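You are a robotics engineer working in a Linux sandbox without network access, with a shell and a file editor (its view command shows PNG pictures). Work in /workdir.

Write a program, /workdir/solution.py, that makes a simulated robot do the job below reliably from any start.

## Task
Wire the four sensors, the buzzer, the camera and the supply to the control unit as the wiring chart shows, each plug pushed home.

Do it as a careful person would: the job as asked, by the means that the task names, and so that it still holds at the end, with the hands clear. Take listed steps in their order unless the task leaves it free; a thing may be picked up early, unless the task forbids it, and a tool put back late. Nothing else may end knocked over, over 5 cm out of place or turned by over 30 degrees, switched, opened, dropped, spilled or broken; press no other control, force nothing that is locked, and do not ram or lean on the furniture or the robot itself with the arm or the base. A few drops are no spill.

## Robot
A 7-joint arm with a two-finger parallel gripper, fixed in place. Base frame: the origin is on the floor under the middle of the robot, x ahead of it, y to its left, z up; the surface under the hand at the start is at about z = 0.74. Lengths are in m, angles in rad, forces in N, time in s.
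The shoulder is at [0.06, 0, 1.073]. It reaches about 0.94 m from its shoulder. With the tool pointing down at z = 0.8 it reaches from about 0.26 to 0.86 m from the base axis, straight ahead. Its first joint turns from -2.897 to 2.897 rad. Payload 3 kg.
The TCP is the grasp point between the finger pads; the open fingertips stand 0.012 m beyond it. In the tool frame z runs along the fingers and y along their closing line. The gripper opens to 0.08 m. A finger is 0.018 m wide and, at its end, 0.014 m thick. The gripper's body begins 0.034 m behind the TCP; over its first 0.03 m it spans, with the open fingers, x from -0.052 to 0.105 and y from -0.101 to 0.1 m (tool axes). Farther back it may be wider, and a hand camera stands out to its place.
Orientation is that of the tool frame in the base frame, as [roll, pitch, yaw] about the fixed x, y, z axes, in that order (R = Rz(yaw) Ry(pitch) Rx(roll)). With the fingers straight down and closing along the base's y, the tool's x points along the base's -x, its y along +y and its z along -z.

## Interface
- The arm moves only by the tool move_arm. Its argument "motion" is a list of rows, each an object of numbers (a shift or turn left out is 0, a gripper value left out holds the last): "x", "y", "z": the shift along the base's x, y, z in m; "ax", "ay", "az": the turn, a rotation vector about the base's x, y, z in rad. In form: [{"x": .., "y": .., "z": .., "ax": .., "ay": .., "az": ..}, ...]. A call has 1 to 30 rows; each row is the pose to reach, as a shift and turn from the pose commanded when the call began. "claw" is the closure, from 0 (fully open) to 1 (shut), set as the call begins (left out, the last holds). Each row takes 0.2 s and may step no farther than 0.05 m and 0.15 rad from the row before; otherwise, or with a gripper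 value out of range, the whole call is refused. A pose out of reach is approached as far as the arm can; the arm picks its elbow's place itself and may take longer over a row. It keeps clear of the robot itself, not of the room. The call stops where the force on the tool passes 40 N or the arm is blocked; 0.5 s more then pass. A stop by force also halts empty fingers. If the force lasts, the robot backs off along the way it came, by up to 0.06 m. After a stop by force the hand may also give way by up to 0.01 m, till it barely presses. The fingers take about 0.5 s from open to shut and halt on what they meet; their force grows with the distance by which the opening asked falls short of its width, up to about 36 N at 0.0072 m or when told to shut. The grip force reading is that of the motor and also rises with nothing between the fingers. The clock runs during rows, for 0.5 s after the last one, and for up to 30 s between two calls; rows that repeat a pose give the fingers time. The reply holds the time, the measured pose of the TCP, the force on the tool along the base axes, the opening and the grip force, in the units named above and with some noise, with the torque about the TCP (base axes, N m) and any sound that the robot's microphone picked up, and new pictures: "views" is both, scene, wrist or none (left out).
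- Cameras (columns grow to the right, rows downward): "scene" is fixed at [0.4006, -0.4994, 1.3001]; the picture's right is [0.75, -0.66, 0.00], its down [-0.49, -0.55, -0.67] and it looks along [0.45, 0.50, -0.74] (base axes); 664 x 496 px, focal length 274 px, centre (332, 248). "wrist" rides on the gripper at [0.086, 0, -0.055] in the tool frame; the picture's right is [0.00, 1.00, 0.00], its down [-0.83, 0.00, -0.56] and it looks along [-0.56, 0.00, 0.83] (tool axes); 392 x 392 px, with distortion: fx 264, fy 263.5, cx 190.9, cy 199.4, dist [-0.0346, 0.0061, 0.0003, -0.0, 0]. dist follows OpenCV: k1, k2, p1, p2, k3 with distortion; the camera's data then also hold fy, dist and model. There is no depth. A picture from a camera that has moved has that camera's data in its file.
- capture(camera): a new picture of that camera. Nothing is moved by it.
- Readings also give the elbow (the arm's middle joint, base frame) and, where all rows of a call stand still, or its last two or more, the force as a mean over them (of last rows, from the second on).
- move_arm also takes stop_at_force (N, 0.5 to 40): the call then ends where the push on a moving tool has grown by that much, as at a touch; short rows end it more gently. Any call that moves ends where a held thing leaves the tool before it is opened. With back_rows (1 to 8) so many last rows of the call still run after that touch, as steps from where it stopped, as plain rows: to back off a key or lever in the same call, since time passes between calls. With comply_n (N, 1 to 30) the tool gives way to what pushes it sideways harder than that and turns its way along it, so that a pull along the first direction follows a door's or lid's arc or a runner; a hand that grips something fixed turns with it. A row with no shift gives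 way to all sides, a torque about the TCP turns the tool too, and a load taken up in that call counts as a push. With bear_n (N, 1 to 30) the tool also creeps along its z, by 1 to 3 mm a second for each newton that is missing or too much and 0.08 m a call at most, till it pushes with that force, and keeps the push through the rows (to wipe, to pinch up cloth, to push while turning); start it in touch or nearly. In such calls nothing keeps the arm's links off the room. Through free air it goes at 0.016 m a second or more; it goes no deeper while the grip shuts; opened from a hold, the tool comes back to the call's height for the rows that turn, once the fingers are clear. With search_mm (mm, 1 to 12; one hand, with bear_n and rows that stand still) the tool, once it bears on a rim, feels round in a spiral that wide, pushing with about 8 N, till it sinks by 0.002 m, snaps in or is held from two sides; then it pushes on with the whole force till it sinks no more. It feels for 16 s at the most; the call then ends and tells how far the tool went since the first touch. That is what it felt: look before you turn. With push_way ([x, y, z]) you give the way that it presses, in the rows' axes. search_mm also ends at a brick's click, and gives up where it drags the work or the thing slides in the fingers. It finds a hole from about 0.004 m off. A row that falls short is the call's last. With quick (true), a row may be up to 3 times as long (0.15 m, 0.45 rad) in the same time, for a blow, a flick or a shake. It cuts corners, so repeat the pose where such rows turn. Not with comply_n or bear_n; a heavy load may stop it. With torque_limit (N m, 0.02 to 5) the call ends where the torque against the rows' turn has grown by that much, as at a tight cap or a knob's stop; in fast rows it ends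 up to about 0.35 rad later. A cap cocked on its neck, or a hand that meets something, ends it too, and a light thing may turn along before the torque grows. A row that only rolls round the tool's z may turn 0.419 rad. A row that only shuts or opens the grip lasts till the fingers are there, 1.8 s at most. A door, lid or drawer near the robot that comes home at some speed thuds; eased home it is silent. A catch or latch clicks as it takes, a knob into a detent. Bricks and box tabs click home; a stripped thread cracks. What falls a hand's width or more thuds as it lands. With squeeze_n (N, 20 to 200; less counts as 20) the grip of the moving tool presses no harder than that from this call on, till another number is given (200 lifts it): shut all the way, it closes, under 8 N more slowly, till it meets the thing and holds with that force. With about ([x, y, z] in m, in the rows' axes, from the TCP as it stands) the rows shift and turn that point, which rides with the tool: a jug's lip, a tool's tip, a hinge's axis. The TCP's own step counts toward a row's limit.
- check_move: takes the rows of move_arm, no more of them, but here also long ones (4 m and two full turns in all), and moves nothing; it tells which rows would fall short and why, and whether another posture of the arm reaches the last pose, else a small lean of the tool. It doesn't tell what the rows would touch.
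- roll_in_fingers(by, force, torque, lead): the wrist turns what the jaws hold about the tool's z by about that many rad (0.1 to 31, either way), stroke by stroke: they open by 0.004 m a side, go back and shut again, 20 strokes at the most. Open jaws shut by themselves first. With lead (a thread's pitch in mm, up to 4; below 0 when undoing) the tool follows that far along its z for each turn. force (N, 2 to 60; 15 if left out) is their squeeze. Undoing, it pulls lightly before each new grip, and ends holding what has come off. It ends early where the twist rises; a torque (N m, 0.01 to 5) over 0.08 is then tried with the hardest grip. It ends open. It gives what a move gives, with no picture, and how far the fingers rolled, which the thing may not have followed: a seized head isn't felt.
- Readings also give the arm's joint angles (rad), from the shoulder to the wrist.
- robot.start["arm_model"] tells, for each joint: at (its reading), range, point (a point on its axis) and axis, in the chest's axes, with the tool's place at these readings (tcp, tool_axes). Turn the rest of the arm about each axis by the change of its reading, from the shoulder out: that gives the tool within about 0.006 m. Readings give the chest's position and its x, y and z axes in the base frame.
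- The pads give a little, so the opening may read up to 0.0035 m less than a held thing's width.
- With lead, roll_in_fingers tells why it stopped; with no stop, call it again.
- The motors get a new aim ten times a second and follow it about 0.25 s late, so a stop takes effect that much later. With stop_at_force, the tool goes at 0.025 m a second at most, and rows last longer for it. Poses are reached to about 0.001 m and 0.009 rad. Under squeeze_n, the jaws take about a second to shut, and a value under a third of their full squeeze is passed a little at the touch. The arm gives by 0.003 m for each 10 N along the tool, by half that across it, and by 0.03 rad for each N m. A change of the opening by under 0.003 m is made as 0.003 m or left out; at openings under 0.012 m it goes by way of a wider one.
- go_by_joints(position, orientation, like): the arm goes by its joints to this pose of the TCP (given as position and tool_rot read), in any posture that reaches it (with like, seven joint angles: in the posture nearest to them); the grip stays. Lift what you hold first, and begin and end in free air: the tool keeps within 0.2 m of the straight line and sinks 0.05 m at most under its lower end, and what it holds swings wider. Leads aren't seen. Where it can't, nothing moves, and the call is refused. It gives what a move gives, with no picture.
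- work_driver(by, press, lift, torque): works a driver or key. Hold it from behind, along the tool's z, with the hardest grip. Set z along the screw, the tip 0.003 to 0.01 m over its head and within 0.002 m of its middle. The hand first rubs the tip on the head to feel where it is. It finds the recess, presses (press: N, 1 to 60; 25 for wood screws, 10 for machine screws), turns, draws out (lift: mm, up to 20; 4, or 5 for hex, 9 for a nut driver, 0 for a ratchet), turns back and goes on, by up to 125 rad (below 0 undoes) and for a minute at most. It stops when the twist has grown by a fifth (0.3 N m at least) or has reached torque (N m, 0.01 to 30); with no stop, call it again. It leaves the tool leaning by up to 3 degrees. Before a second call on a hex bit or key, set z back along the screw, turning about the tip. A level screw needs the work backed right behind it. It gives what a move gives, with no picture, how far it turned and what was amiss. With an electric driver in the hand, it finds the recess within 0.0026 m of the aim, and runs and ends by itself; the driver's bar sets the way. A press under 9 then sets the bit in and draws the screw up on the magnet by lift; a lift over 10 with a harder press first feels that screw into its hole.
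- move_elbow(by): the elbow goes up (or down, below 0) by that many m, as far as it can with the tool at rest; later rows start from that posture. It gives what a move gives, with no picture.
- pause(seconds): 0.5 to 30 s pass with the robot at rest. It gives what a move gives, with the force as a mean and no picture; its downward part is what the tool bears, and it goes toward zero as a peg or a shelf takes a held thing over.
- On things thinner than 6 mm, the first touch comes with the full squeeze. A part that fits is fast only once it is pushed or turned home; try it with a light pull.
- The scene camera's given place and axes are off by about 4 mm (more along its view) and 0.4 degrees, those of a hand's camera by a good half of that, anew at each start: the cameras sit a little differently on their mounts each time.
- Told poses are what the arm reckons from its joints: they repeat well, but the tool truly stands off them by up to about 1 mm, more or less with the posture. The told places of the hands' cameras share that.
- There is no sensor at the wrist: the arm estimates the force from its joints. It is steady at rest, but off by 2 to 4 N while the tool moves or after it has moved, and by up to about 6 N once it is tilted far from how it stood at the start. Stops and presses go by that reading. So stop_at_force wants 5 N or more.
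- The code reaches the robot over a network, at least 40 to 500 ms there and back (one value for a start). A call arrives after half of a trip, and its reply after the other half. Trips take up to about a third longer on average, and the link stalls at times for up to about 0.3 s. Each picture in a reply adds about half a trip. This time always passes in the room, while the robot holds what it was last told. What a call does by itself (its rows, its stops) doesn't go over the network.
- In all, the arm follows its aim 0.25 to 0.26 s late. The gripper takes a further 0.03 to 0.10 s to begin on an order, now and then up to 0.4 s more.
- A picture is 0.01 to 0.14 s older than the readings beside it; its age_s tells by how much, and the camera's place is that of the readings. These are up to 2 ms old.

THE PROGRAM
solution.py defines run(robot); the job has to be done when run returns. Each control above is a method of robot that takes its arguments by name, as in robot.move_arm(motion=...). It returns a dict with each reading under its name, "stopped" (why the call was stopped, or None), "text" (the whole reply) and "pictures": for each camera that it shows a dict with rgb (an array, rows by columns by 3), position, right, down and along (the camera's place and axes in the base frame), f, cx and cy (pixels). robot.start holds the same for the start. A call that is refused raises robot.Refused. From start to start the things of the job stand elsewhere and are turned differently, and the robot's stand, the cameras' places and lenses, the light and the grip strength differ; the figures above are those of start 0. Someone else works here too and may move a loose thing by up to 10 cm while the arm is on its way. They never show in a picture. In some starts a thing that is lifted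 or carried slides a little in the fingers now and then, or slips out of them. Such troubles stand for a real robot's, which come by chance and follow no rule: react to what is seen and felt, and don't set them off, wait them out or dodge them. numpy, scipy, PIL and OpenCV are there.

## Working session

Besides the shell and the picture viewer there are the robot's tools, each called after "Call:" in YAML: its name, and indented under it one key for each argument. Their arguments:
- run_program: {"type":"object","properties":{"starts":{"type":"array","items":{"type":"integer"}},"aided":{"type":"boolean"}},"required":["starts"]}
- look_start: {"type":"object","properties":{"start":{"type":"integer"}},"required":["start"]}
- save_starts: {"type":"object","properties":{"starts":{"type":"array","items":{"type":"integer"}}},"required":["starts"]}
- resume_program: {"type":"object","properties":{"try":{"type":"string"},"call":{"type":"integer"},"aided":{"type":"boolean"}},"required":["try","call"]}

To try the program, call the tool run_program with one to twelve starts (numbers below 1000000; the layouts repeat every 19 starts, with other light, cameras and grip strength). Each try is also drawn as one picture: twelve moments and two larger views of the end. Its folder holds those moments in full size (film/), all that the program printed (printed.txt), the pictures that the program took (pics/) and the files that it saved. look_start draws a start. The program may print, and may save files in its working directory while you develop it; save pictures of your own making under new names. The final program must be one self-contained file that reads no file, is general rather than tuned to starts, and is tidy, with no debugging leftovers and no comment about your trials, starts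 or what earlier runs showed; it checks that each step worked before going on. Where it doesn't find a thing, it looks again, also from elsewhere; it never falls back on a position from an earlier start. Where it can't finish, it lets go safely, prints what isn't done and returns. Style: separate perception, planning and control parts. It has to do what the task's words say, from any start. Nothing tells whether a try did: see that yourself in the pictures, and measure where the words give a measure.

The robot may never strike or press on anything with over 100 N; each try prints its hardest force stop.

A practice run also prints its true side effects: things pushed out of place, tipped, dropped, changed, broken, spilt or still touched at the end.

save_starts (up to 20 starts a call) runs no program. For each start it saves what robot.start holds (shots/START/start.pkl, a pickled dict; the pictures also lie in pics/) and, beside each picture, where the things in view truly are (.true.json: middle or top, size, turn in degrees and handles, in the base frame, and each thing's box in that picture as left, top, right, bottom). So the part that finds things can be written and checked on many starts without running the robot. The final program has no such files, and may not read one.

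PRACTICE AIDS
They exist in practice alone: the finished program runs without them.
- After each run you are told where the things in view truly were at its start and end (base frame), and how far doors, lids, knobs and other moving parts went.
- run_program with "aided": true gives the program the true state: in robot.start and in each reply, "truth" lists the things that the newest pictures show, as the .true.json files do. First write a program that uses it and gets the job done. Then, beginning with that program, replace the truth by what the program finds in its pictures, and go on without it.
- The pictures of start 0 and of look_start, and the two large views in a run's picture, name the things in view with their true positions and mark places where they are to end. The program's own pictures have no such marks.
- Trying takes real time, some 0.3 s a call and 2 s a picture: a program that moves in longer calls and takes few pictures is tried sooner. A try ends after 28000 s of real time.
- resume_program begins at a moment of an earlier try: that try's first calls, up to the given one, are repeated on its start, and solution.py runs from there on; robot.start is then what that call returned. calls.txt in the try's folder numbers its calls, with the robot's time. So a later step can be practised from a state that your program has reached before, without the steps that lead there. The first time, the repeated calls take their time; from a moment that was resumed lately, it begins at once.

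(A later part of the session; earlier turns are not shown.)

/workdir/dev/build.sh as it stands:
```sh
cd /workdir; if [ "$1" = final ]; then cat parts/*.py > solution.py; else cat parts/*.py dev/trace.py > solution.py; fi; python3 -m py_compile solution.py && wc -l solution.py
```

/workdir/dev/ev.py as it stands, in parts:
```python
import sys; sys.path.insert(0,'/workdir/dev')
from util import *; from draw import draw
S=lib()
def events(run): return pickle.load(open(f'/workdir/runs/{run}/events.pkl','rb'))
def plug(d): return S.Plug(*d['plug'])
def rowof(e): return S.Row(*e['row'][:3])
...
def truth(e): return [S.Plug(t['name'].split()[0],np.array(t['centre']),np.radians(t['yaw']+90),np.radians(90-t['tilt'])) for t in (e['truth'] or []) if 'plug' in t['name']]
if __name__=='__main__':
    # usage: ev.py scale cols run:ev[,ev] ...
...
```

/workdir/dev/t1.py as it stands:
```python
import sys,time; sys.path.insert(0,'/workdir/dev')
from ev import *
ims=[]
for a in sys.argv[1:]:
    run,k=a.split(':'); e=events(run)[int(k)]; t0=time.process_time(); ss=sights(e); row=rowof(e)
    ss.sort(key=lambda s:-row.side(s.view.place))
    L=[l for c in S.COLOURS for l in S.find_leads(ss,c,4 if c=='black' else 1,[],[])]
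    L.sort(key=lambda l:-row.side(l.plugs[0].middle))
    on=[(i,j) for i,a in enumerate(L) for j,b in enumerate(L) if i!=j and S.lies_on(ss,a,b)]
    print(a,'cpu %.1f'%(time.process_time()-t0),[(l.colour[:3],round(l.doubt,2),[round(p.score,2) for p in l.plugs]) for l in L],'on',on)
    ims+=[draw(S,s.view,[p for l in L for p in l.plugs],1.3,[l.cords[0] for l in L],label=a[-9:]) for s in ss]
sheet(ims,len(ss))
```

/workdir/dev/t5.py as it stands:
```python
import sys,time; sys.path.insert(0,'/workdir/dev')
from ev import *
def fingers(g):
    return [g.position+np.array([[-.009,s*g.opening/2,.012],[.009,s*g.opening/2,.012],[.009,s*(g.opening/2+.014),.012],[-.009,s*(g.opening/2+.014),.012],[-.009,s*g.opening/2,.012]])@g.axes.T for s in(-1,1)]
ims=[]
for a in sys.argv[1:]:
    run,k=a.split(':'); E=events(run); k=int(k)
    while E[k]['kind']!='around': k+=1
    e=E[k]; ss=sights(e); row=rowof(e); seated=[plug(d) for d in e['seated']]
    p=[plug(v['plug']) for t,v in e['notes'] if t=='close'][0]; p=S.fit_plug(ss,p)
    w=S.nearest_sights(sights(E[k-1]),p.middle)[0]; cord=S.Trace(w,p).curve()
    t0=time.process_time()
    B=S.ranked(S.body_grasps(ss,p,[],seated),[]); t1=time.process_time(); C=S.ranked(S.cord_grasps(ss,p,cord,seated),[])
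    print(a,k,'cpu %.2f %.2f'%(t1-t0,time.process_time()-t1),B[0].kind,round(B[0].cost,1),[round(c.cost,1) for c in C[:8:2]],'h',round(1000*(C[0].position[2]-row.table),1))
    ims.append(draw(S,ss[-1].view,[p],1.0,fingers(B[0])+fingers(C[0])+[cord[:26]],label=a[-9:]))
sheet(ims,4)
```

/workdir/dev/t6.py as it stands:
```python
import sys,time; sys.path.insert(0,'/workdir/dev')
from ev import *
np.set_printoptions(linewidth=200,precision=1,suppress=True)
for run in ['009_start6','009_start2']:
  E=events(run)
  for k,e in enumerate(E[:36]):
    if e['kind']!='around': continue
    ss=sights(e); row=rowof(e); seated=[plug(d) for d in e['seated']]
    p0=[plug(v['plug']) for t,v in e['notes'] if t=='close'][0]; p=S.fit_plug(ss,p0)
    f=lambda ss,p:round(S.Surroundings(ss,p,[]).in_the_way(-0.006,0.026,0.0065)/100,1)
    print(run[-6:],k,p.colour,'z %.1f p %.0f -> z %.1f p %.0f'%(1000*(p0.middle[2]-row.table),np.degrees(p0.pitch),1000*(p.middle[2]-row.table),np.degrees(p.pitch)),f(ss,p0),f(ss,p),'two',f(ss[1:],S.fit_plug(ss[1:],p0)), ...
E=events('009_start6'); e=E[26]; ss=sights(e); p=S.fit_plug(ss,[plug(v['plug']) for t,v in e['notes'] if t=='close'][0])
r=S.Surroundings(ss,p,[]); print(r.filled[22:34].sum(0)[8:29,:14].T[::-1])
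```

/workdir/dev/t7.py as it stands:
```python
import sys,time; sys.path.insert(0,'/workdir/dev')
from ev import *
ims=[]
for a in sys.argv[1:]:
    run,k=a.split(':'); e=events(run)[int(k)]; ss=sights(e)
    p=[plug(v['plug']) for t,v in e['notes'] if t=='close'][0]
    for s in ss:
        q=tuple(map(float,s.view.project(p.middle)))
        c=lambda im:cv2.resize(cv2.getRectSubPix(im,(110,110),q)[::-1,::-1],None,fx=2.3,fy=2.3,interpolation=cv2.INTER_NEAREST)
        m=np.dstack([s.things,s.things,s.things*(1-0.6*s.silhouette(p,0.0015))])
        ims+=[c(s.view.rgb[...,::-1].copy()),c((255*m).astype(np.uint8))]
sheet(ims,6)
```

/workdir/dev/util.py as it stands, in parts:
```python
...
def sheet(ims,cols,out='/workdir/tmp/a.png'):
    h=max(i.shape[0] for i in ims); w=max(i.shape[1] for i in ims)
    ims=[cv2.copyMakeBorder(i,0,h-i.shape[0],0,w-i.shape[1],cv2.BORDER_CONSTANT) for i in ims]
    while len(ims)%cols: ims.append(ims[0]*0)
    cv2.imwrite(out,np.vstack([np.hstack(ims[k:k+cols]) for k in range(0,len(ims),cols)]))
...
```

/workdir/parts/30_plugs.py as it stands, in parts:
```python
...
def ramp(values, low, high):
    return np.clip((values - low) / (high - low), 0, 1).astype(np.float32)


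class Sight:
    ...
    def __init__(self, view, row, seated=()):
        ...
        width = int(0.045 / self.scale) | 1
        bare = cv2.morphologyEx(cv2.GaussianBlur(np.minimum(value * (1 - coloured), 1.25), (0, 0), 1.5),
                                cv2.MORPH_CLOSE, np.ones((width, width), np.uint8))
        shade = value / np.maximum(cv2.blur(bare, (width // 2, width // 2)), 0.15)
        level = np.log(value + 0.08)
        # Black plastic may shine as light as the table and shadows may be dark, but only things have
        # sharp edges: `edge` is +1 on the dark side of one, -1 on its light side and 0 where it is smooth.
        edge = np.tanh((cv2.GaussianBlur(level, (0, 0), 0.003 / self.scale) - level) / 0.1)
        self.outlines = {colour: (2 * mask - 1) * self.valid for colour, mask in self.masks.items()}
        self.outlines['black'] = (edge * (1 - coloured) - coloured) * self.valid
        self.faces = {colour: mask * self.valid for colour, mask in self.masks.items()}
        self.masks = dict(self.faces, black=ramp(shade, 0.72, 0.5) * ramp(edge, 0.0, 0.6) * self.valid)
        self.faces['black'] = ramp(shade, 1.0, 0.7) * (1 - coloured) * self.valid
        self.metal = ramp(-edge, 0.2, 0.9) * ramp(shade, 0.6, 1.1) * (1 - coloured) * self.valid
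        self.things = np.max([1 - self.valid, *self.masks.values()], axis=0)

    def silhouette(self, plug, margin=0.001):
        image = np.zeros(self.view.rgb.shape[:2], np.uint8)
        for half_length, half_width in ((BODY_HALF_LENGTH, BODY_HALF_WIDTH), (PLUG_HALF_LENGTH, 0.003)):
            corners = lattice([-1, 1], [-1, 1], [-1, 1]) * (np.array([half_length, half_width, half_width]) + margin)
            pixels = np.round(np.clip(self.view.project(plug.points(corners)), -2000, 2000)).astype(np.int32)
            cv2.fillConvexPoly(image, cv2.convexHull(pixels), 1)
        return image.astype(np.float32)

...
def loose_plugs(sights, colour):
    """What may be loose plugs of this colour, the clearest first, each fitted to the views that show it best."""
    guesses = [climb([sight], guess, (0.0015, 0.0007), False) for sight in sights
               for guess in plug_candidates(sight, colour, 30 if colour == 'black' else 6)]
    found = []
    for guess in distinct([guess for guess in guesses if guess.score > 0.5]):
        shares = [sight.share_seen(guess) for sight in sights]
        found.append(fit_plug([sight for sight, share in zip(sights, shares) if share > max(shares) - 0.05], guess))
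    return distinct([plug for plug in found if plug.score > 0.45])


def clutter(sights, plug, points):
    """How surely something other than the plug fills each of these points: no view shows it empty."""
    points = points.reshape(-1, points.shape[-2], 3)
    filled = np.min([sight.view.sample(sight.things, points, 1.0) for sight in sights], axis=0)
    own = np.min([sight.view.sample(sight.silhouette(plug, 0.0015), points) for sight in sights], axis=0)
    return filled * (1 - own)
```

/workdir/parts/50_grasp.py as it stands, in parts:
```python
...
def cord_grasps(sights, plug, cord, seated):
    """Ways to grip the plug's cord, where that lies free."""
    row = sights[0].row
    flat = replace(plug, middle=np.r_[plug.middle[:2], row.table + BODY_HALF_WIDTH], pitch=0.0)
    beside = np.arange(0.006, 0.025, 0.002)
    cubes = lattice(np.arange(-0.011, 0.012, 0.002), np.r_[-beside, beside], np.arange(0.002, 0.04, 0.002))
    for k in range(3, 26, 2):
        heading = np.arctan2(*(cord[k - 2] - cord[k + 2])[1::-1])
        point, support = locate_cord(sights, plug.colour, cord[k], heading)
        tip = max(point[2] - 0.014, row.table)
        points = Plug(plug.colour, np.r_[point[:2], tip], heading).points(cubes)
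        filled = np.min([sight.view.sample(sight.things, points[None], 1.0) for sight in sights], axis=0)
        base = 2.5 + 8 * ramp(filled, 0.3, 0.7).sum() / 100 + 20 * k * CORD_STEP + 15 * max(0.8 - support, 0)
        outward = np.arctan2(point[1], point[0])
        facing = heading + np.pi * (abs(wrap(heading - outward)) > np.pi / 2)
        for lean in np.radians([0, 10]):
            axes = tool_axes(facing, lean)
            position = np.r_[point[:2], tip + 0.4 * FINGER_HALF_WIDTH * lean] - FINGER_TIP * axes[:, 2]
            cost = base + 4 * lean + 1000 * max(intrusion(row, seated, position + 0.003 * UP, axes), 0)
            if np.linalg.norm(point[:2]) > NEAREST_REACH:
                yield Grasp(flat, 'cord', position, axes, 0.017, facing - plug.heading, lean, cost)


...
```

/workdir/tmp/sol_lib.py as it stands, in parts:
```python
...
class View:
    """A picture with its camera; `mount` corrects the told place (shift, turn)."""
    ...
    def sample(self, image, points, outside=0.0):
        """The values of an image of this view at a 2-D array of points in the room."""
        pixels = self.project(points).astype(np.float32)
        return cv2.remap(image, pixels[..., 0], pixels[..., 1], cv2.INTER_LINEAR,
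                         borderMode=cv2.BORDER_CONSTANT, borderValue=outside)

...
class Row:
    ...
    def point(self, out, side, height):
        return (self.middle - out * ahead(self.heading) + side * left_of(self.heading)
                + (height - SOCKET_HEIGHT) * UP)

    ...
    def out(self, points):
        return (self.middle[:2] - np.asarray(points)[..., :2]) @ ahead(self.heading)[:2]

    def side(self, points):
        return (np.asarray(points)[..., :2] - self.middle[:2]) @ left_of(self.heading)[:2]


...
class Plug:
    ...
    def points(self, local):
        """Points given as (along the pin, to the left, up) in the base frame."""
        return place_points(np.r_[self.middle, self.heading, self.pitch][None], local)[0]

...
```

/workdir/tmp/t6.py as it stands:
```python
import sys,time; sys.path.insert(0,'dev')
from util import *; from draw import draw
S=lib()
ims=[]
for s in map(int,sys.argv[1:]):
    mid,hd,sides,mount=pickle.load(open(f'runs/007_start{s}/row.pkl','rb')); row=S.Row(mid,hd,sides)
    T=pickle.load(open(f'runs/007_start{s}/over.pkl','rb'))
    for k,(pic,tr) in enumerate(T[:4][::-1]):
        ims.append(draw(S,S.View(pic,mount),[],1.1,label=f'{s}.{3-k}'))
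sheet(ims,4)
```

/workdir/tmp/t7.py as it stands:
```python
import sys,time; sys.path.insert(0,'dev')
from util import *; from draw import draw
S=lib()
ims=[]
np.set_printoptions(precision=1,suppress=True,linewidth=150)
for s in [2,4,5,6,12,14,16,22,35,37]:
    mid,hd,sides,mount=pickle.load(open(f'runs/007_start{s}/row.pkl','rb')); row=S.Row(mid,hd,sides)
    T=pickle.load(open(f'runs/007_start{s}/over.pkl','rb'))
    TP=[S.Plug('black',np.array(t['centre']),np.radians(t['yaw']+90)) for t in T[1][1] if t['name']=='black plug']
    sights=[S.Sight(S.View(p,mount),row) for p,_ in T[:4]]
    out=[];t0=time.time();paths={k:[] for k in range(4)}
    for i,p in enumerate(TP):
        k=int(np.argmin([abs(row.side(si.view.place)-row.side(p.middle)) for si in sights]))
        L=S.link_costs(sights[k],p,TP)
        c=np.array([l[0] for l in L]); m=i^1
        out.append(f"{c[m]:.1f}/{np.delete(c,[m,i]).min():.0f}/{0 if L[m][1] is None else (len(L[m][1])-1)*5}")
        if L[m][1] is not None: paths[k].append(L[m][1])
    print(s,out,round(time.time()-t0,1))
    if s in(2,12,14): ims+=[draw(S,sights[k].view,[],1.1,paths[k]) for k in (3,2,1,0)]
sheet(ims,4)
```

View /workdir/tmp/a.png

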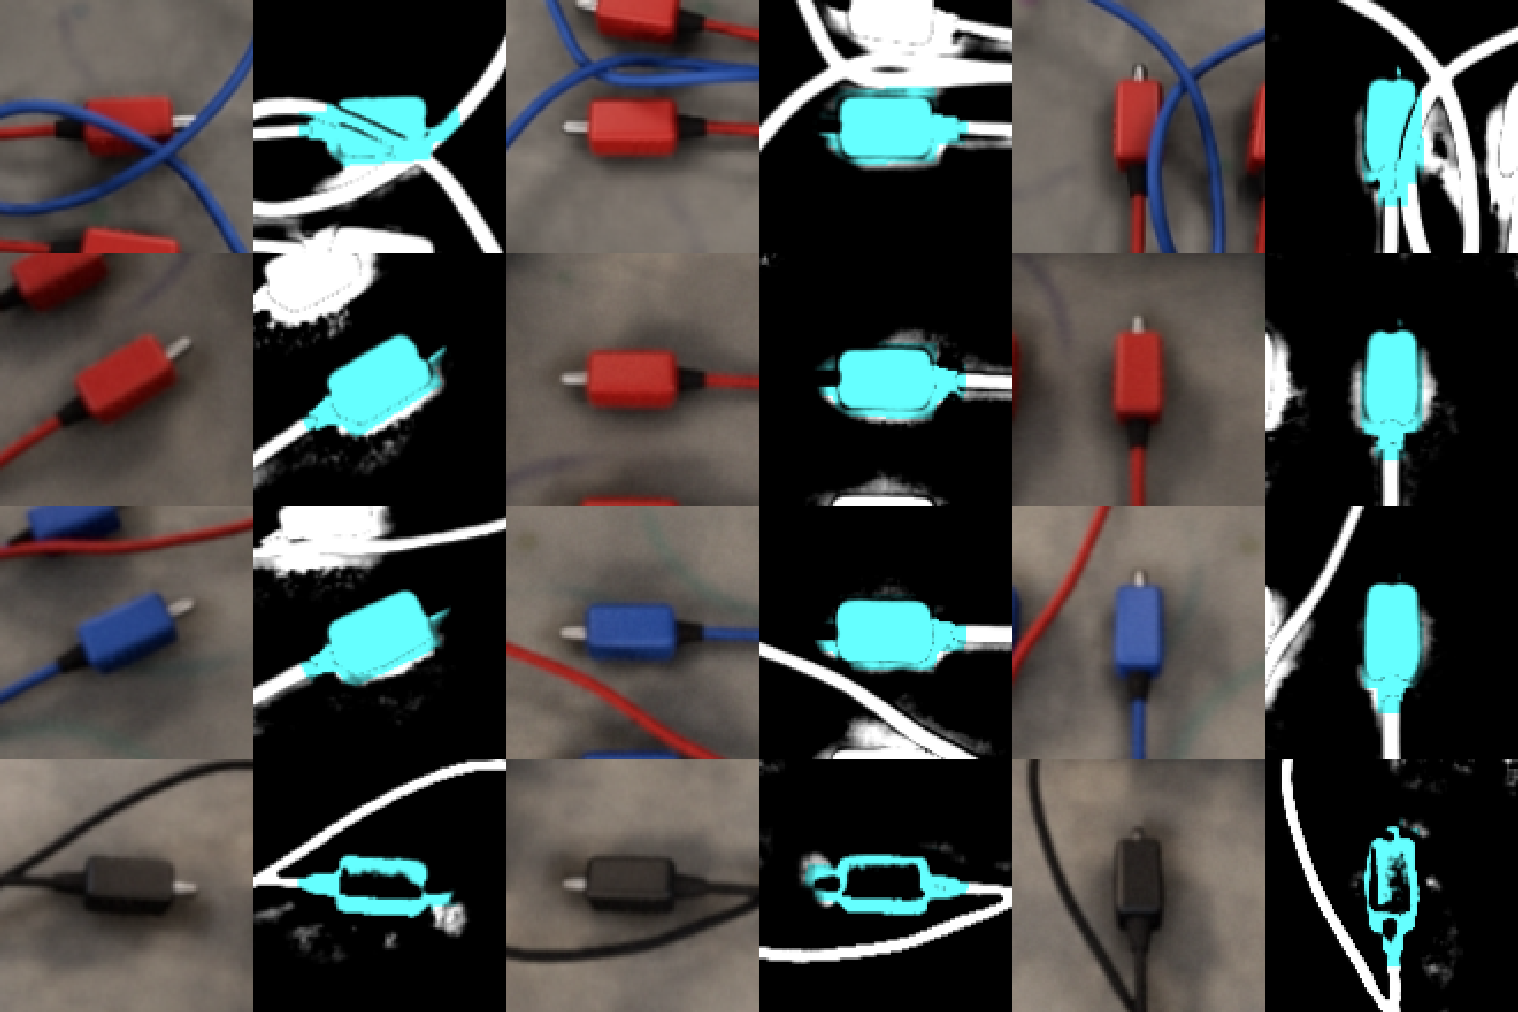

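```bash
cd /workdir; python3 - <<'E'
p='parts/30_plugs.py'; s=open(p).read()
s=s.replace('''        self.outlines = {colour:''','''        plain = cv2.GaussianBlur(np.dstack([level, np.ones_like(level)]) * (1.001 - coloured[..., None]), (0, 0), 0.003 / self.scale)
        darker = ramp(plain[..., 0] / plain[..., 1] - level, 0.01, 0.08)
        self.outlines = {colour:''')
s=s.replace("black=ramp(shade, 0.72, 0.5) * ramp(edge, 0.0, 0.6) * self.valid)","black=ramp(shade, 0.72, 0.5) * darker * self.valid)")
s=s.replace("sight.silhouette(plug, 0.0015)","sight.silhouette(plug, 0.002)")
open(p,'w').write(s)
E
python3 dev/t6.py | head -29 | cut -d' ' -f1-3,13-; python3 dev/t1.py 010_start0:0 010_start6:0 010_start5:0 010_start5:22 010_start2:22 010_start2:0;  python3 dev/t7.py 009_start2:25 009_start6:26 009_start6:30 009_start6:34
```

```text
start6 2 black 0.0 0.0 two 0.0 0.0
start6 5 black 0.0 0.0 two 0.0 0.0
start6 8 black 0.0 0.0 two 0.0 0.0
start6 11 black 0.0 0.0 two 0.0 0.8
start6 14 black 4.3 4.3 two 12.3 6.0
start6 17 black 0.0 0.0 two 0.2 0.0
start6 20 black 0.0 0.0 two 0.0 0.0
start6 22 black 0.0 0.0 two 0.0 0.0
start6 24 black 0.0 0.0 two 0.0 0.0
start6 26 red 1.2 1.2 two 4.4 10.0
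start6 28 red 0.1 0.1 two 3.5 0.1
start6 30 blue 4.4 4.4 two 4.7 13.3
start6 32 blue 26.5 26.5 two 36.8 31.9
start6 34 blue 1.5 1.5 two 1.7 2.5
start2 2 black 0.0 0.0 two 0.0 0.0
start2 5 black 0.0 0.0 two 0.0 0.0
start2 8 black 0.0 0.0 two 0.0 0.0
start2 11 black 0.2 0.2 two 2.1 0.2
start2 14 black 0.0 0.0 two 0.0 0.0
start2 17 black 0.0 0.0 two 0.0 0.0
start2 19 blue 0.0 0.0 two 0.1 0.8
start2 21 blue 0.0 0.0 two 0.0 0.0
start2 23 red 51.3 53.6 two 78.9 44.9
start2 25 red 3.6 3.6 two 5.0 5.6
start2 27 yellow 11.2 11.7 two 17.8 27.9
start2 29 yellow 12.4 13.4 two 20.0 29.1
start2 31 yellow 13.9 13.4 two 22.7 30.1
start2 33 yellow 14.6 15.0 two 23.8 30.7
start2 35 yellow 13.7 13.9 two 22.6 30.2
010_start0:0 cpu 4.2 [('bla', 0.01, [0.77, 0.72]), ('bla', 0.01, [0.75, 0.73]), ('yel', 0.0, [0.68, 0.64]), ('bla', 0.0, [0.78, 0.77]), ('red', 0.0, [0.81, 0.75]), ('bla', 0.0, [0.82, 0.76]), ('blu', 0.0, [0.89, 0.89])] on [(3, 2)]
010_start6:0 cpu 4.3 [('bla', 0.12, [0.64, 0.51]), ('bla', 0.12, [0.71, 0.65]), ('yel', 0.0, [0.77, 0.7]), ('bla', 0.0, [0.7, 0.6]), ('red', 0.0, [0.81, 0.7]), ('bla', 0.0, [0.71, 0.7]), ('blu', 0.0, [0.83, 0.82])] on [(2, 3), (3, 2), (5, 4)]
010_start5:0 cpu 4.2 [('bla', 0.0, [0.71, 0.7]), ('bla', 0.0, [0.64, 0.6]), ('yel', 0.0, [0.81, 0.8]), ('bla', 0.0, [0.73, 0.72]), ('red', 0.0, [0.76, 0.72]), ('bla', 0.0, [0.79, 0.78]), ('blu', 0.0, [0.87, 0.87])] on [(2, 1)]
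010_start5:22 cpu 4.3 [('bla', 0.0, [0.8, 0.77]), ('bla', 0.01, [0.76, 0.74]), ('yel', 0.0, [0.84, 0.83]), ('bla', 0.0, [0.77, 0.75]), ('red', 0.0, [0.85, 0.81]), ('bla', 0.0, [0.81, 0.8]), ('blu', 0.02, [0.88, 0.86])] on [(1, 2), (6, 5)]
010_start2:22 cpu 4.7 [('bla', 0.48, [0.74, 0.68]), ('bla', 0.01, [0.73, 0.7]), ('yel', 0.0, [0.84, 0.8]), ('bla', 0.01, [0.77, 0.75]), ('red', 0.0, [0.85, 0.85]), ('bla', 0.02, [0.8, 0.78]), ('blu', 0.0, [0.9, 0.88])] on []
010_start2:0 cpu 4.0 [('bla', 0.1, [0.74, 0.68]), ('bla', 0.0, [0.68, 0.57]), ('yel', 0.0, [0.63, 0.62]), ('bla', 0.0, [0.73, 0.71]), ('red', 0.0, [0.81, 0.78]), ('bla', 0.0, [0.79, 0.75]), ('blu', 0.01, [0.82, 0.0])] on []
```

View /workdir/tmp/a.png

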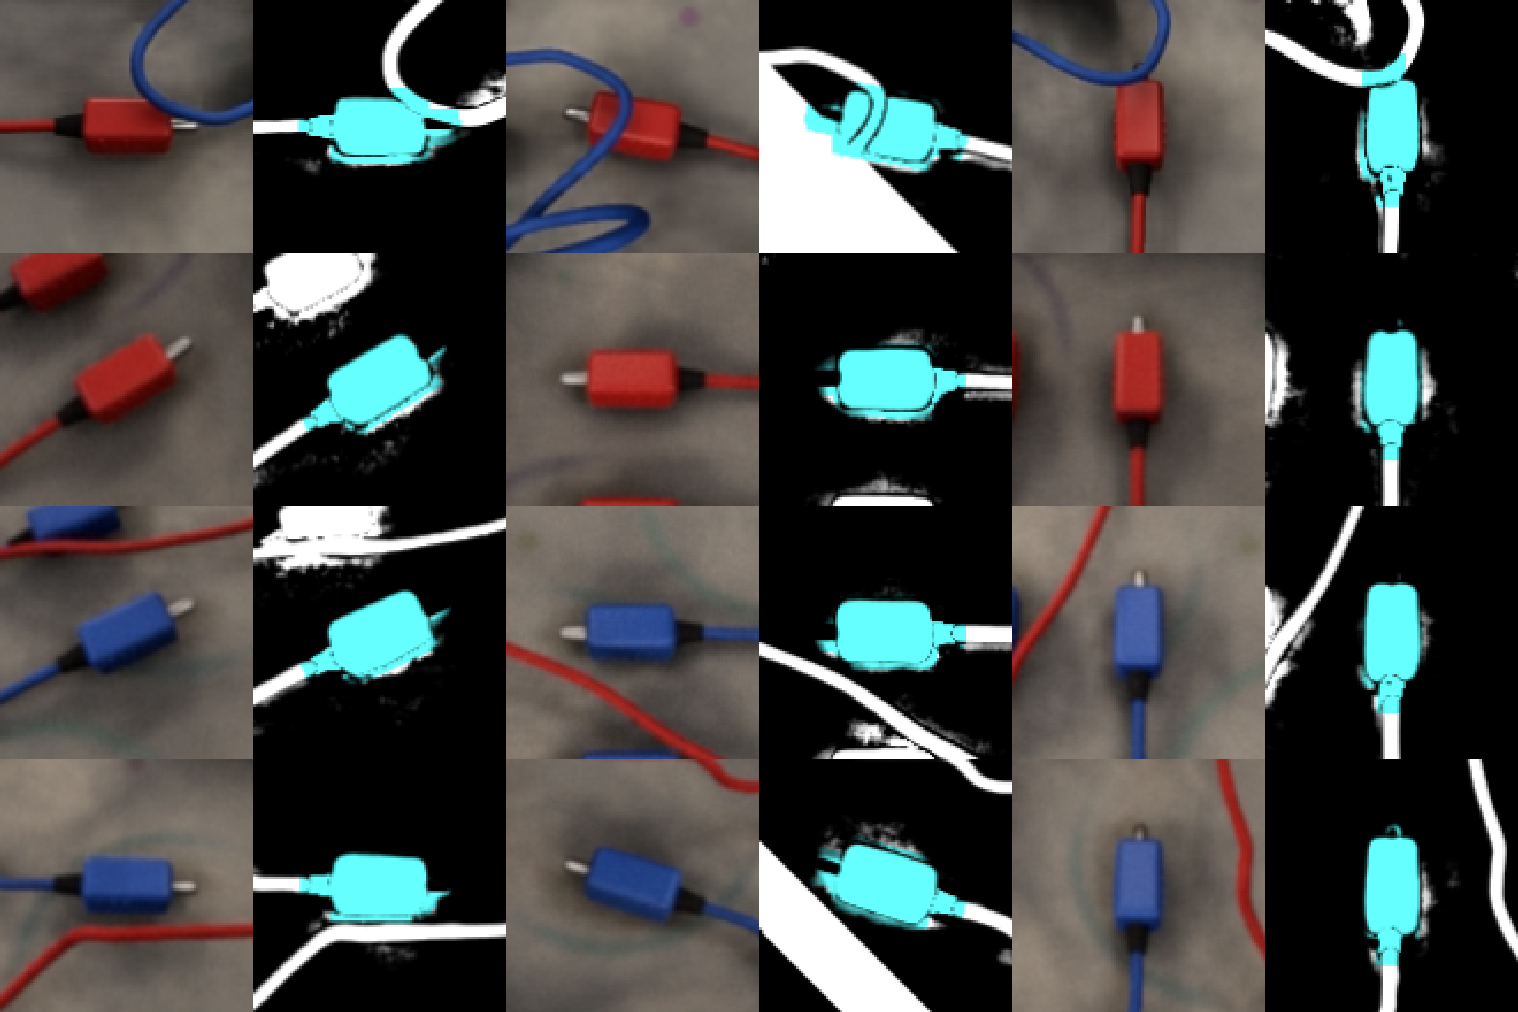

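```bash
cd /workdir; python3 - <<'E'
p='parts/30_plugs.py'; s=open(p).read()
a=s.index("        plain = cv2.GaussianBlur(np.dstack"); b=s.index("        self.outlines = {colour:")
s=s[:a]+s[b:]
s=s.replace("black=ramp(shade, 0.72, 0.5) * darker * self.valid)","black=ramp(shade, 0.72, 0.5) * ramp(edge, 0.0, 0.6) * self.valid)")
s=s.replace('''        self.things = np.max([1 - self.valid, *self.masks.values()], axis=0)
''','''        # Beside a coloured thing a mere shadow would pass for black, so there the colours are left out.
        plain = cv2.GaussianBlur(np.dstack([level, np.ones_like(level)]) * (1.001 - coloured[..., None]),
                                 (0, 0), 0.003 / self.scale)
        black = self.masks['black'] * ramp(plain[..., 0] / plain[..., 1] - level, 0.05, 0.14)
        self.things = np.max([1 - self.valid, coloured, black], axis=0)
''')
s=s.replace("if guess.score > 0.5]","if guess.score > 0.46]")
open(p,'w').write(s)
E
python3 dev/t6.py | head -29 | cut -d' ' -f1-3,13- | grep -v "0.0 0.0 two 0.0 0.0"; python3 dev/t5.py 009_start0:12 009_start6:34 009_start6:25 009_start6:29; sh dev/build.sh
```

```text
start6 14 black 3.5 3.5 two 11.3 4.8
start6 26 red 0.2 0.2 two 2.5 3.8
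start6 28 red 0.0 0.0 two 0.9 0.0
start6 30 blue 3.9 4.1 two 4.3 11.0
start6 32 blue 24.8 24.8 two 36.3 28.7
start6 34 blue 0.2 0.2 two 0.3 1.0
start2 23 red 42.8 44.8 two 68.1 36.9
start2 25 red 3.6 3.6 two 4.1 4.4
start2 27 yellow 9.4 9.4 two 15.8 24.9
start2 29 yellow 10.6 10.7 two 17.9 26.6
start2 31 yellow 12.4 12.3 two 20.7 27.3
start2 33 yellow 12.9 12.9 two 21.2 27.9
start2 35 yellow 11.8 11.5 two 19.2 26.8
009_start0:12 14 cpu 0.05 0.02 plug 9.0 [np.float64(5.5), np.float64(6.4), np.float64(7.6), np.float64(10.9)] h 12.0
009_start6:34 34 cpu 0.08 0.02 plug 0.2 [np.float64(3.2), np.float64(3.5), np.float64(3.9), np.float64(4.3)] h 12.0
009_start6:25 26 cpu 0.07 0.02 plug 0.2 [np.float64(2.8), np.float64(3.2), np.float64(3.5), np.float64(3.7)] h 12.0
009_start6:29 30 cpu 0.08 0.02 plug 2.9 [np.float64(2.8), np.float64(3.2), np.float64(3.5), np.float64(3.7)] h 12.0
1418 solution.py
```

```bash
cd /workdir; sed -i 's/base = 2.5 + 8/base = 3.5 + 8/' parts/50_grasp.py; sh dev/build.sh
```

```text
1418 solution.py
```

Call:
run_program:
  starts: [0,2,5,6]
  aided: true

```text
start 0: the program ran to its end; ended at 1101 s after 543 calls; force stops 0; side effects: none; picture: runs/011_start0/film.png
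truly, at the start (base frame, m): black lead middle [0.422, 0.221, 0.743]; black plug middle [0.538, 0.25, 0.748], turned -88.0 degrees; black plug middle [0.54, 0.2, 0.748], turned -88.0 degrees; black lead middle [0.457, 0.141, 0.743]; black plug middle [0.576, 0.144, 0.748], turned -101.0 degrees; black plug middle [0.567, 0.095, 0.748], turned -101.0 degrees; black lead middle [0.516, -0.063, 0.745]; black plug middle [0.632, -0.064, 0.748], turned -102.0 degrees; black plug middle [0.629, -0.101, 0.748], turned -95.0 degrees; black lead middle [0.512, -0.265, 0.743]; black plug middle [0.619, -0.238, 0.748], turned -73.0 degrees; black plug middle [0.634, -0.285, 0.748], turned -73.0 degrees; blue lead middle [0.429, -0.31, 0.743]; blue plug middle [0.546, -0.333, 0.748], turned -113.0 degrees; blue plug middle [0.526, -0.379, 0.748], turned -113.0 degrees; yellow lead middle [0.527, -0.019, 0.743]
truly, at the end (base frame, m): black lead middle [0.593, 0.169, 0.755]; black plug middle [0.695, 0.285, 0.774], turned -89.0 degrees; black plug middle [0.694, 0.054, 0.773], turned -90.0 degrees; black lead middle [0.587, 0.077, 0.756]; black plug middle [0.695, 0.175, 0.774], turned -89.0 degrees; black plug middle [0.695, -0.022, 0.774], turned -91.0 degrees; black lead middle [0.589, 0.122, 0.759]; black plug middle [0.694, 0.23, 0.774], turned -89.0 degrees; black plug middle [0.694, 0.017, 0.775], turned -92.0 degrees; black lead middle [0.586, 0.04, 0.76]; black plug middle [0.695, 0.12, 0.774], turned -89.0 degrees; black plug middle [0.694, -0.06, 0.775], turned -90.0 degrees; blue lead middle [0.583, -0.174, 0.755]; blue plug middle [0.694, -0.098, 0.774], turned -90.0 degrees; blue plug middle [0.695, -0.247, 0.774], turned -90.0 degrees; yellow lead middle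 [0.586, -0.227, 0.758]
All fourteen plugs are home.

start 2: the program ran to its end; ended at 1828 s after 946 calls; force stops 0; side effects: none; picture: runs/011_start2/film.png
truly, at the start (base frame, m): black lead middle [0.018, 0.634, 0.744]; black plug middle [0.111, 0.713, 0.748], turned -63.0 degrees; black plug middle [0.137, 0.65, 0.748], turned -68.0 degrees; black lead middle [0.136, 0.643, 0.743]; black plug middle [0.204, 0.743, 0.748], turned -49.0 degrees; black plug middle [0.237, 0.705, 0.748], turned -49.0 degrees; black lead middle [0.301, 0.389, 0.743]; black plug middle [0.355, 0.495, 0.748], turned -39.0 degrees; black plug middle [0.394, 0.464, 0.748], turned -39.0 degrees; black lead middle [0.448, 0.234, 0.743]; black plug middle [0.482, 0.348, 0.748], turned -28.0 degrees; black plug middle [0.526, 0.324, 0.748], turned -28.0 degrees; blue lead middle [0.549, 0.214, 0.743]; blue plug middle [0.6, 0.321, 0.748], turned -38.0 degrees; blue plug middle [0.64, 0.291, 0.748], turned -38.0 degrees; yellow lead middle [0.197, 0.566, 0.743]
truly, at the end (base frame, m): black lead middle [0.193, 0.645, 0.757]; black plug middle [0.184, 0.798, 0.774], turned -44.0 degrees; black plug middle [0.347, 0.635, 0.774], turned -46.0 degrees; black lead middle [0.253, 0.579, 0.755]; black plug middle [0.261, 0.721, 0.774], turned -45.0 degrees; black plug middle [0.4, 0.582, 0.774], turned -47.0 degrees; black lead middle [0.224, 0.61, 0.758]; black plug middle [0.223, 0.76, 0.774], turned -44.0 degrees; black plug middle [0.374, 0.609, 0.774], turned -45.0 degrees; black lead middle [0.288, 0.54, 0.757]; black plug middle [0.3, 0.682, 0.774], turned -45.0 degrees; black plug middle [0.427, 0.555, 0.774], turned -45.0 degrees; blue lead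 middle [0.428, 0.396, 0.756]; blue plug middle [0.454, 0.528, 0.774], turned -45.0 degrees; blue plug middle [0.56, 0.423, 0.774], turned -45.0 degrees; yellow lead middle [0.468, 0.36, 0.757]
All fourteen plugs are home.

start 5: the program ran to its end; ended at 1623 s after 827 calls; force stops 0; side effects: none; picture: runs/011_start5/film.png
truly, at the start (base frame, m): black lead middle [0.145, 0.557, 0.743]; black plug middle [0.219, 0.65, 0.748], turned -51.0 degrees; black plug middle [0.251, 0.612, 0.748], turned -51.0 degrees; black lead middle [0.217, 0.372, 0.743]; black plug middle [0.271, 0.478, 0.748], turned -39.0 degrees; black plug middle [0.31, 0.447, 0.748], turned -39.0 degrees; black lead middle [0.358, 0.338, 0.743]; black plug middle [0.424, 0.436, 0.748], turned -46.0 degrees; black plug middle [0.459, 0.4, 0.748], turned -46.0 degrees; black lead middle [0.571, 0.17, 0.743]; black plug middle [0.563, 0.289, 0.748], turned -8.0 degrees; black plug middle [0.612, 0.282, 0.748], turned -8.0 degrees; blue lead middle [0.615, 0.072, 0.743]; blue plug middle [0.63, 0.191, 0.748], turned -16.0 degrees; blue plug middle [0.676, 0.174, 0.748], turned -20.0 degrees; yellow lead middle [0.272, 0.422, 0.744]
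truly, at the end (base frame, m): black lead middle [0.264, 0.575, 0.756]; black plug middle [0.254, 0.728, 0.774], turned -44.0 degrees; black plug middle [0.418, 0.565, 0.774], turned -45.0 degrees; black lead middle [0.295, 0.539, 0.756]; black plug middle [0.293, 0.689, 0.774], turned -44.0 degrees; black plug middle [0.444, 0.538, 0.774], turned -46.0 degrees; black lead middle [0.326, 0.506, 0.757]; black plug middle [0.332, 0.65, 0.774], turned -45.0 degrees; black plug middle [0.471, 0.511, 0.774], turned -46.0 degrees; black lead middle [0.357, 0.471, 0.757]; black plug middle [0.371, 0.611, 0.774], turned -45.0 degrees; black plug middle [0.498, 0.484, 0.774], turned -45.0 degrees; blue lead middle [0.498, 0.326, 0.756]; blue plug middle [0.525, 0.457, 0.774], turned -45.0 degrees; blue plug middle [0.63, 0.352, 0.774], turned -45.0 degrees; yellow lead middle [0.539, 0.289, 0.758]
All fourteen plugs are home.

start 6: the program ran to its end; ended at 1614 s after 1023 calls; force stops 1, the hardest at 40 N; side effects: wp camera lead b on the floor; picture: runs/011_start6/film.png
truly, at the start (base frame, m): black lead middle [0.492, 0.24, 0.743]; black plug middle [0.61, 0.251, 0.748], turned -97.0 degrees; black plug middle [0.604, 0.201, 0.748], turned -97.0 degrees; black lead middle [0.484, 0.157, 0.743]; black plug middle [0.603, 0.152, 0.748], turned -104.0 degrees; black plug middle [0.591, 0.104, 0.748], turned -104.0 degrees; black lead middle [0.491, -0.041, 0.749]; black plug middle [0.61, -0.03, 0.748], turned -100.0 degrees; black plug middle [0.601, -0.079, 0.748], turned -100.0 degrees; black lead middle [0.397, -0.239, 0.744]; black plug middle [0.516, -0.235, 0.748], turned -101.0 degrees; black plug middle [0.507, -0.284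, 0.748], turned -100.0 degrees; blue lead middle [0.41, -0.349, 0.743]; blue plug middle [0.529, -0.339, 0.748], turned -97.0 degrees; blue plug middle [0.523, -0.389, 0.748], turned -97.0 degrees; yellow lead middle [0.412, -0.017, 0.743]
truly, at the end (base frame, m): black lead middle [0.543, 0.169, 0.755]; black plug middle [0.644, 0.284, 0.774], turned -89.0 degrees; black plug middle [0.645, 0.054, 0.774], turned -91.0 degrees; black lead middle [0.539, 0.124, 0.756]; black plug middle [0.644, 0.23, 0.774], turned -89.0 degrees; black plug middle [0.644, 0.017, 0.774], turned -92.0 degrees; black lead middle [0.604, 0.036, 0.768]; black plug middle [0.644, -0.022, 0.774], turned -90.0 degrees; black plug middle [0.645, 0.175, 0.774], turned -89.0 degrees; black lead middle [0.535, 0.028, 0.757]; black plug middle [0.644, 0.12, 0.773], turned -90.0 degrees; black plug middle [0.645, -0.06, 0.775], turned -90.0 degrees; blue lead middle [0.533, -0.173, 0.756]; blue plug middle [0.645, -0.098, 0.774], turned -89.0 degrees; blue plug middle [0.645, -0.247, 0.774], turned -90.0 degrees; yellow lead middle [0.171, 0.134, 0.043]
Not done: no plug in unit CAM, no plug in camera.
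```

```bash
cd /workdir; cat > dev/steps.sh <<'E'
# one line per step
awk '/^STEP/{s=$0; sub(/ \[T.*\]/,"",s); g=""; x=""} /^ grasp/{g=g" <"$2" "$4">"} /^ lay/{g=g" lay"$2} /stopped in row|pop|thud/{ if($0 !~ /snap/) x=x"!"} /pop/{x=x"POP"} /thud/{x=x"THUD"} /^HOME/{x=x"HOME"} /^RESULT/{print s,g,x,$3}' runs/$1/log.txt | sed 's/STEP //; s/ p-\?[0-9]* s/ s/; s/doubt 0.0[0-9]//' ; tail -n1 runs/$1/log.txt
E
for s in 0 6; do sh dev/steps.sh 011_start$s; done
```

```text
1 ev 0 #20 aside yellow(77,97,8.0) h21 s0.74   <plug 0.39> lay(225,87,8.0)  ok
2 ev 3 #45 aside yellow(66,51,8.0) h17 s0.74   <plug 0.20> lay(225,-9,8.0)  ok
3 ev 6 #70 sensor C black(134,204,8.0) h-10 s0.75   <plug 0.00>  ok
4 ev 8 #96 unit C black(131,146,8.0) h-44 s0.69   <plug 0.00>  ok
5 ev 10 #122 sensor A black(171,308,8.0) h5 s0.72   <plug 0.00>  ok
6 ev 12 #148 unit A black(164,173,8.0) h-21 s0.67   <plug 3.23> ! FAIL
7 ev 15 #169 unit A black(160,161,8.0) h-75 s0.70   <plug 3.19>  ok
8 ev 18 #197 sensor B black(86,-9,9.5) h11 s0.79   <plug 2.89>  ok
9 ev 21 #225 unit B black(96,-5,8.0) h-67 s0.68   <plug 0.14>  ok
10 ev 23 #251 aside yellow(177,90,8.0) h24 s0.73   <plug 3.56> lay(225,70,8.0) ! ok
11 ev 26 #276 aside red(82,-79,8.0) h7 s0.79   <plug 0.08> lay(225,-99,8.0)  ok
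12 ev 29 #301 aside red(137,-126,8.0) h10 s0.78   <plug 0.12> lay(255,-136,8.0)  ok
13 ev 32 #326 sensor D black(91,-177,9.0) h16 s0.79   <plug 0.00>  ok
14 ev 34 #352 unit D black(93,-90,8.0) h-56 s0.69   <plug 0.00>  ok
15 ev 36 #378 unit BUZZ blue(163,-273,8.0) h-22 s0.85   <plug 0.00> ! ok
16 ev 38 #408 buzzer blue(156,-324,8.0) h-84 s0.75   <plug 0.18>  ok
17 ev 41 #436 supply red(255,-135,8.0) h9 s0.83   <plug 0.02>  ok
18 ev 43 #462 unit 12V red(199,-74,10.0) h70 s0.81   <plug 1.65>  ok
19 ev 46 #490 camera yellow(226,71,8.0) h22 s0.78   <plug 0.94>  ok
20 ev 48 #516 unit CAM yellow(186,36,8.0) h89 s0.73   <plug 0.85>  ok
sim 1100.7 real time 1693 cpu 75
1 ev 0 #20 aside black(69,164,8.0) h-13 s0.62 doubt 0.12  <plug 0.00> lay(225,204,8.0)  ok
2 ev 2 #43 aside black(125,225,10.0) h-23 s0.69   <plug 0.00> lay(225,255,8.0) ! ok
3 ev 4 #66 sensor A black(48,310,8.0) h-7 s0.59   <plug 0.00>  ok
4 ev 6 #92 unit A black(56,261,8.0) h-11 s0.62   <plug 0.00>  ok
5 ev 8 #118 aside yellow(144,101,8.0) h20 s0.76   <plug 0.06> lay(225,91,8.0)  ok
6 ev 10 #141 sensor B black(223,256,8.0) h-23 s0.67   <plug 0.00>  ok
7 ev 12 #167 unit B black(206,181,8.0) h-80 s0.67   <plug 0.18> ! ok
8 ev 14 #202 aside yellow(129,54,8.0) h17 s0.69   <plug 2.34> lay(265,-46,8.0) ! ok
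9 ev 17 #228 sensor C black(64,-20,8.0) h13 s0.66   <plug 0.00>  ok
10 ev 20 #264 unit C black(206,79,8.0) h130 s0.67 doubt 0.35  <plug 0.00> lay(180,49,8.0)  ok
11 ev 23 #298 unit C black(194,88,8.0) h107 s0.70 doubt 0.26  <plug 0.79> ! ok
12 ev 25 #337 aside red(90,-69,8.0) h25 s0.78   <plug 0.53> lay(225,-109,8.0)  ok
13 ev 27 #360 aside red(88,-120,8.0) h26 s0.79   <plug 0.97> lay(225,-140,8.0)  ok
14 ev 29 #383 sensor D black(148,-178,8.0) h4 s0.70   <plug 0.00>  ok
15 ev 31 #409 aside red(111,-27,9.5) h-16 s0.74   <plug 0.85> lay(225,-97,8.0) !THUD ok
16 ev 34 #442 aside red(163,4,8.0) h38 s0.81   <plug 0.87> lay(235,4,8.0)  ok
17 ev 37 #475 unit D black(135,-124,8.0) h-83 s0.66   <plug 0.00>  ok
18 ev 40 #511 unit BUZZ blue(131,-279,9.0) h-8 s0.84   <plug 0.00>  ok
19 ev 43 #547 buzzer blue(129,-320,8.0) h-75 s0.69   <plug 0.05>  ok
20 ev 47 #585 supply red(215,-105,8.0) h-36 s0.82   <plug 0.05>  ok
21 ev 50 #621 unit 12V red(202,-75,8.0) h96 s0.79   <cord 6.50> lay(240,-95,8.0) ! ok
22 ev 54 #658 unit 12V red(215,-107,8.0) h104 s0.80   <cord 5.92> lay(240,-127,8.0) ! ok
23 ev 58 #695 unit 12V red(231,-128,8.0) h106 s0.82   <reversed 5.24> lay(240,-98,8.0) !THUD ok
24 ev 62 #746 unit 12V red(206,-128,8.0) h103 s0.83   <reversed 2.03> lay(190,-208,8.0)  ok
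25 ev 66 #797 unit 12V red(191,-207,8.0) h93 s0.81   <reversed 1.63> lay(190,-237,8.0)  ok
26 ev 70 #848 unit 12V red(192,-235,8.0) h97 s0.82   <reversed 1.60> lay(190,-265,8.0)  ok
27 ev 74 #899 unit 12V red(192,-261,8.0) h97 s0.82   <reversed 1.60> lay(190,-291,8.0)  ok
28 ev 78 #950 unit 12V red(192,-283,8.0) h107 s0.80   <plug 0.52>  ok
sim 1614.2 real time 3453 cpu 122
```

```bash
cd /workdir; for s in 2 5; do sh dev/steps.sh 011_start$s; done; cat > dev/sv.py <<'E'
"""sv.py scale cols run:ev,ev..  -> one stitched top view per scan (or the close views)"""
import sys; sys.path.insert(0,'/workdir/dev')
from ev import *
def top(e,pitch=0.0011,z=0.006):
    row=rowof(e); V=[S.View(p,e['row'][3]) for p in e['pics']]
    outs=np.arange(-0.03,0.42,pitch); sides=np.arange(0.42,-0.42,-pitch)
    g=row.point(outs[:,None,None],sides[None,:,None],z)
    near=np.argmin([abs(sides-row.side(v.place)) for v in V],0)
    im=np.zeros(g.shape,np.uint8)
    for k,v in enumerate(V): im[:,near==k]=v.sample(v.rgb,g)[:,near==k][...,::-1]
    im=cv2.convertScaleAbs(im,alpha=1.25)
    px=lambda P:np.round(np.stack([(0.42-row.side(P))/pitch,(row.out(P)+0.03)/pitch],-1)).astype(np.int32)
    return im,px
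if __name__=='__main__':
    sc,cols=float(sys.argv[1]),int(sys.argv[2]); ims=[]; over=os.environ.get('O')
    for a in sys.argv[3:]:
        run,ks=a.split(':'); E=events(run)
        for k in ks.split(','):
            e=E[int(k)]; im,px=top(e,0.0011/sc)
            if over:
                for P,C,d in e.get('leads',[]):
                    cv2.polylines(im,[px(C[1])],False,(0,255,0),1)
                    for p in P: p=plug(p); cv2.polylines(im,[px(p.points([[.015,.008,0],[.025,0,0],[.015,-.008,0],[-.015,-.008,0],[-.015,.008,0]]))],True,(255,255,255),1)
            cv2.putText(im,f'{run[4:]} ev{k}',(5,im.shape[0]-8),0,0.55,(0,255,0),2); ims.append(im)
    sheet(ims,cols)
E
python3 dev/sv.py 0.68 3 011_start6:0,2,4,8,10,12,14,17,20,23,25,27,29,31,34
```

```text
1 ev 0 #20 aside yellow(53,143,8.0) h-1 s0.69   <plug 0.04> lay(225,143,8.0)  ok
2 ev 2 #43 aside yellow(197,103,8.0) h-38 s0.79   <plug 0.00> lay(225,123,8.0)  ok
3 ev 4 #66 aside yellow(86,190,9.5) h-4 s0.72   <plug 0.00> lay(225,200,8.0)  ok
4 ev 7 #91 unit C black(43,241,8.0) h-4 s0.72   <plug 0.00>  ok
5 ev 9 #117 aside black(136,197,9.5) h-36 s0.70   <plug 1.00> lay(225,257,8.0)  ok
6 ev 12 #142 sensor C black(53,294,8.0) h52 s0.73   <plug 0.49>  ok
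7 ev 14 #168 sensor A black(127,335,8.0) h-13 s0.71   <plug 0.00>  ok
8 ev 16 #194 unit A black(215,243,8.0) h-83 s0.80   <plug 0.00>  ok
9 ev 18 #221 sensor B black(109,9,8.0) h7 s0.74   <plug 0.00>  ok
10 ev 20 #247 unit B black(143,12,8.0) h-51 s0.79   <plug 0.00>  ok
11 ev 22 #273 aside yellow(202,133,8.0) h4 s0.82   <plug 0.00> lay(235,133,8.0)  ok
12 ev 25 #298 aside red(117,-92,8.0) h5 s0.78   <plug 0.62> lay(225,-102,8.0) ! ok
13 ev 27 #321 aside red(116,-142,8.0) h13 s0.78   <plug 0.41> lay(225,-162,8.0)  ok
14 ev 30 #346 sensor D black(123,-184,9.5) h16 s0.82   <plug 0.00>  ok
15 ev 32 #372 aside red(165,-70,8.0) h31 s0.75   <plug 0.78> lay(265,-130,8.0)  ok
16 ev 35 #397 unit D black(117,-109,8.0) h-76 s0.70   <plug 0.00>  ok
17 ev 37 #423 unit BUZZ blue(57,-287,8.0) h9 s0.73   <plug 0.01>  ok
18 ev 39 #449 buzzer blue(51,-317,8.0) h-62 s0.84   <plug 0.66>  ok
19 ev 41 #475 camera yellow(235,132,8.0) h4 s0.84   <plug 0.33>  ok
20 ev 43 #501 unit CAM yellow(191,34,8.0) h92 s0.76   <plug 0.42>  ok
21 ev 46 #529 supply red(262,-134,8.0) h20 s0.86   <plug 0.09>  ok
22 ev 49 #557 unit 12V red(214,-76,8.0) h95 s0.82   <cord 5.45> lay(240,-96,8.0) ! ok
23 ev 52 #585 unit 12V red(213,-100,10.0) h93 s0.85   <reversed 2.92> lay(240,-120,8.0)  ok
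24 ev 55 #626 unit 12V red(242,-122,8.0) h97 s0.81   <reversed 1.62> lay(240,-152,8.0)  ok
25 ev 58 #667 unit 12V red(242,-151,8.0) h96 s0.83   <reversed 1.62> lay(240,-181,8.0)  ok
26 ev 61 #708 unit 12V red(242,-181,8.0) h95 s0.81   <reversed 1.58> lay(240,-211,8.0)  ok
27 ev 64 #749 unit 12V red(242,-210,8.0) h93 s0.84   <reversed 2.39> lay(240,-240,8.0)  ok
28 ev 66 #788 unit 12V red(241,-237,8.0) h91 s0.85   <reversed 1.62> lay(240,-267,8.0)  ok
29 ev 69 #829 unit 12V red(243,-262,8.0) h98 s0.82   <cord 5.30> lay(240,-292,8.0) ! ok
30 ev 72 #872 unit 12V red(241,-292,8.0) h100 s0.81   <reversed 2.44> lay(240,-322,8.0)  ok
31 ev 74 #911 unit 12V red(244,-316,8.0) h107 s0.78   <plug 1.13>  ok
sim 1827.3 real time 2534 cpu 93
1 ev 0 #20 aside blue(108,-344,8.0) h26 s0.83   <plug 0.07> lay(225,-384,8.0)  ok
2 ev 2 #43 aside black(107,-184,8.0) h38 s0.79   <plug 0.00> lay(225,-274,8.0)  ok
3 ev 4 #66 aside black(152,-259,8.0) h40 s0.77   <plug 0.00> lay(235,-329,8.0)  ok
4 ev 6 #89 supply red(46,-130,8.0) h4 s0.79   <plug 0.27>  ok
5 ev 8 #115 unit 12V red(46,-86,8.0) h53 s0.85   <plug 0.71>  ok
6 ev 11 #143 aside black(102,-32,9.0) h-1 s0.76   <plug 0.00> lay(225,-32,8.0)  ok
7 ev 13 #166 aside black(190,-61,8.0) h-26 s0.72   <plug 0.00> lay(225,-41,8.0)  ok
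8 ev 15 #189 aside black(198,-68,8.0) h-29 s0.73   <plug 0.00> lay(235,-48,8.0)  ok
9 ev 17 #212 unit BUZZ blue(190,-349,8.0) h34 s0.84   <plug 0.10>  ok
10 ev 20 #240 aside black(172,-267,8.0) h28 s0.57   <plug 2.56> lay(255,-317,8.0)  ok
11 ev 23 #265 buzzer blue(257,-328,8.0) h-100 s0.61   <plug 2.33> lay(256,-327,12.0) ! FAIL
12 ev 26 #298 buzzer blue(264,-329,8.0) h-109 s0.65   <plug 4.11> lay(263,-329,10.0) ! FAIL
13 ev 29 #332 buzzer blue(262,-328,8.0) h-109 s0.66   <plug 6.50> lay(262,-328,10.5) ! FAIL
14 ev 32 #374 buzzer blue(261,-327,8.0) h-106 s0.66   <cord 6.50> lay(220,-197,8.0) ! ok
15 ev 35 #410 buzzer blue(213,-198,8.0) h-114 s0.78   <plug 0.00>  ok
16 ev 37 #437 aside black(111,19,8.0) h-9 s0.73   <plug 0.00> lay(225,39,8.0)  ok
17 ev 39 #460 camera yellow(105,95,8.0) h-5 s0.74   <plug 0.01>  ok
18 ev 41 #486 aside black(204,-59,8.0) h-25 s0.73   <plug 0.23> lay(235,-49,8.0)  ok
19 ev 44 #520 aside black(151,32,8.0) h-16 s0.53   <plug 0.95> lay(225,92,8.0)  ok
20 ev 47 #545 unit CAM yellow(242,37,14.0) h103 s0.71   <reversed 2.90> lay(160,-3,8.0) ! ok
21 ev 50 #586 unit CAM yellow(160,-1,12.0) h74 s0.84   <plug 0.13>  ok
22 ev 53 #614 sensor A black(95,314,9.5) h-4 s0.74   <plug 0.00>  ok
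23 ev 55 #640 unit A black(97,265,9.0) h-19 s0.74   <plug 0.00>  ok
24 ev 57 #666 unit B black(225,92,8.0) h-14 s0.75   <plug 0.00>  ok
25 ev 59 #692 sensor B black(168,165,8.0) h22 s0.73   <plug 5.14>  ok
26 ev 62 #720 sensor C black(219,11,8.0) h-13 s0.78   <plug 0.00>  ok
27 ev 64 #746 unit C black(215,-38,8.0) h-99 s0.75   <plug 0.00>  ok
28 ev 66 #773 sensor D black(224,-258,8.0) h3 s0.83   <plug 0.53>  ok
29 ev 68 #799 unit D black(199,-68,8.0) h-89 s0.72   <plug 2.04>  ok
sim 1623.2 real time 2605 cpu 118
```

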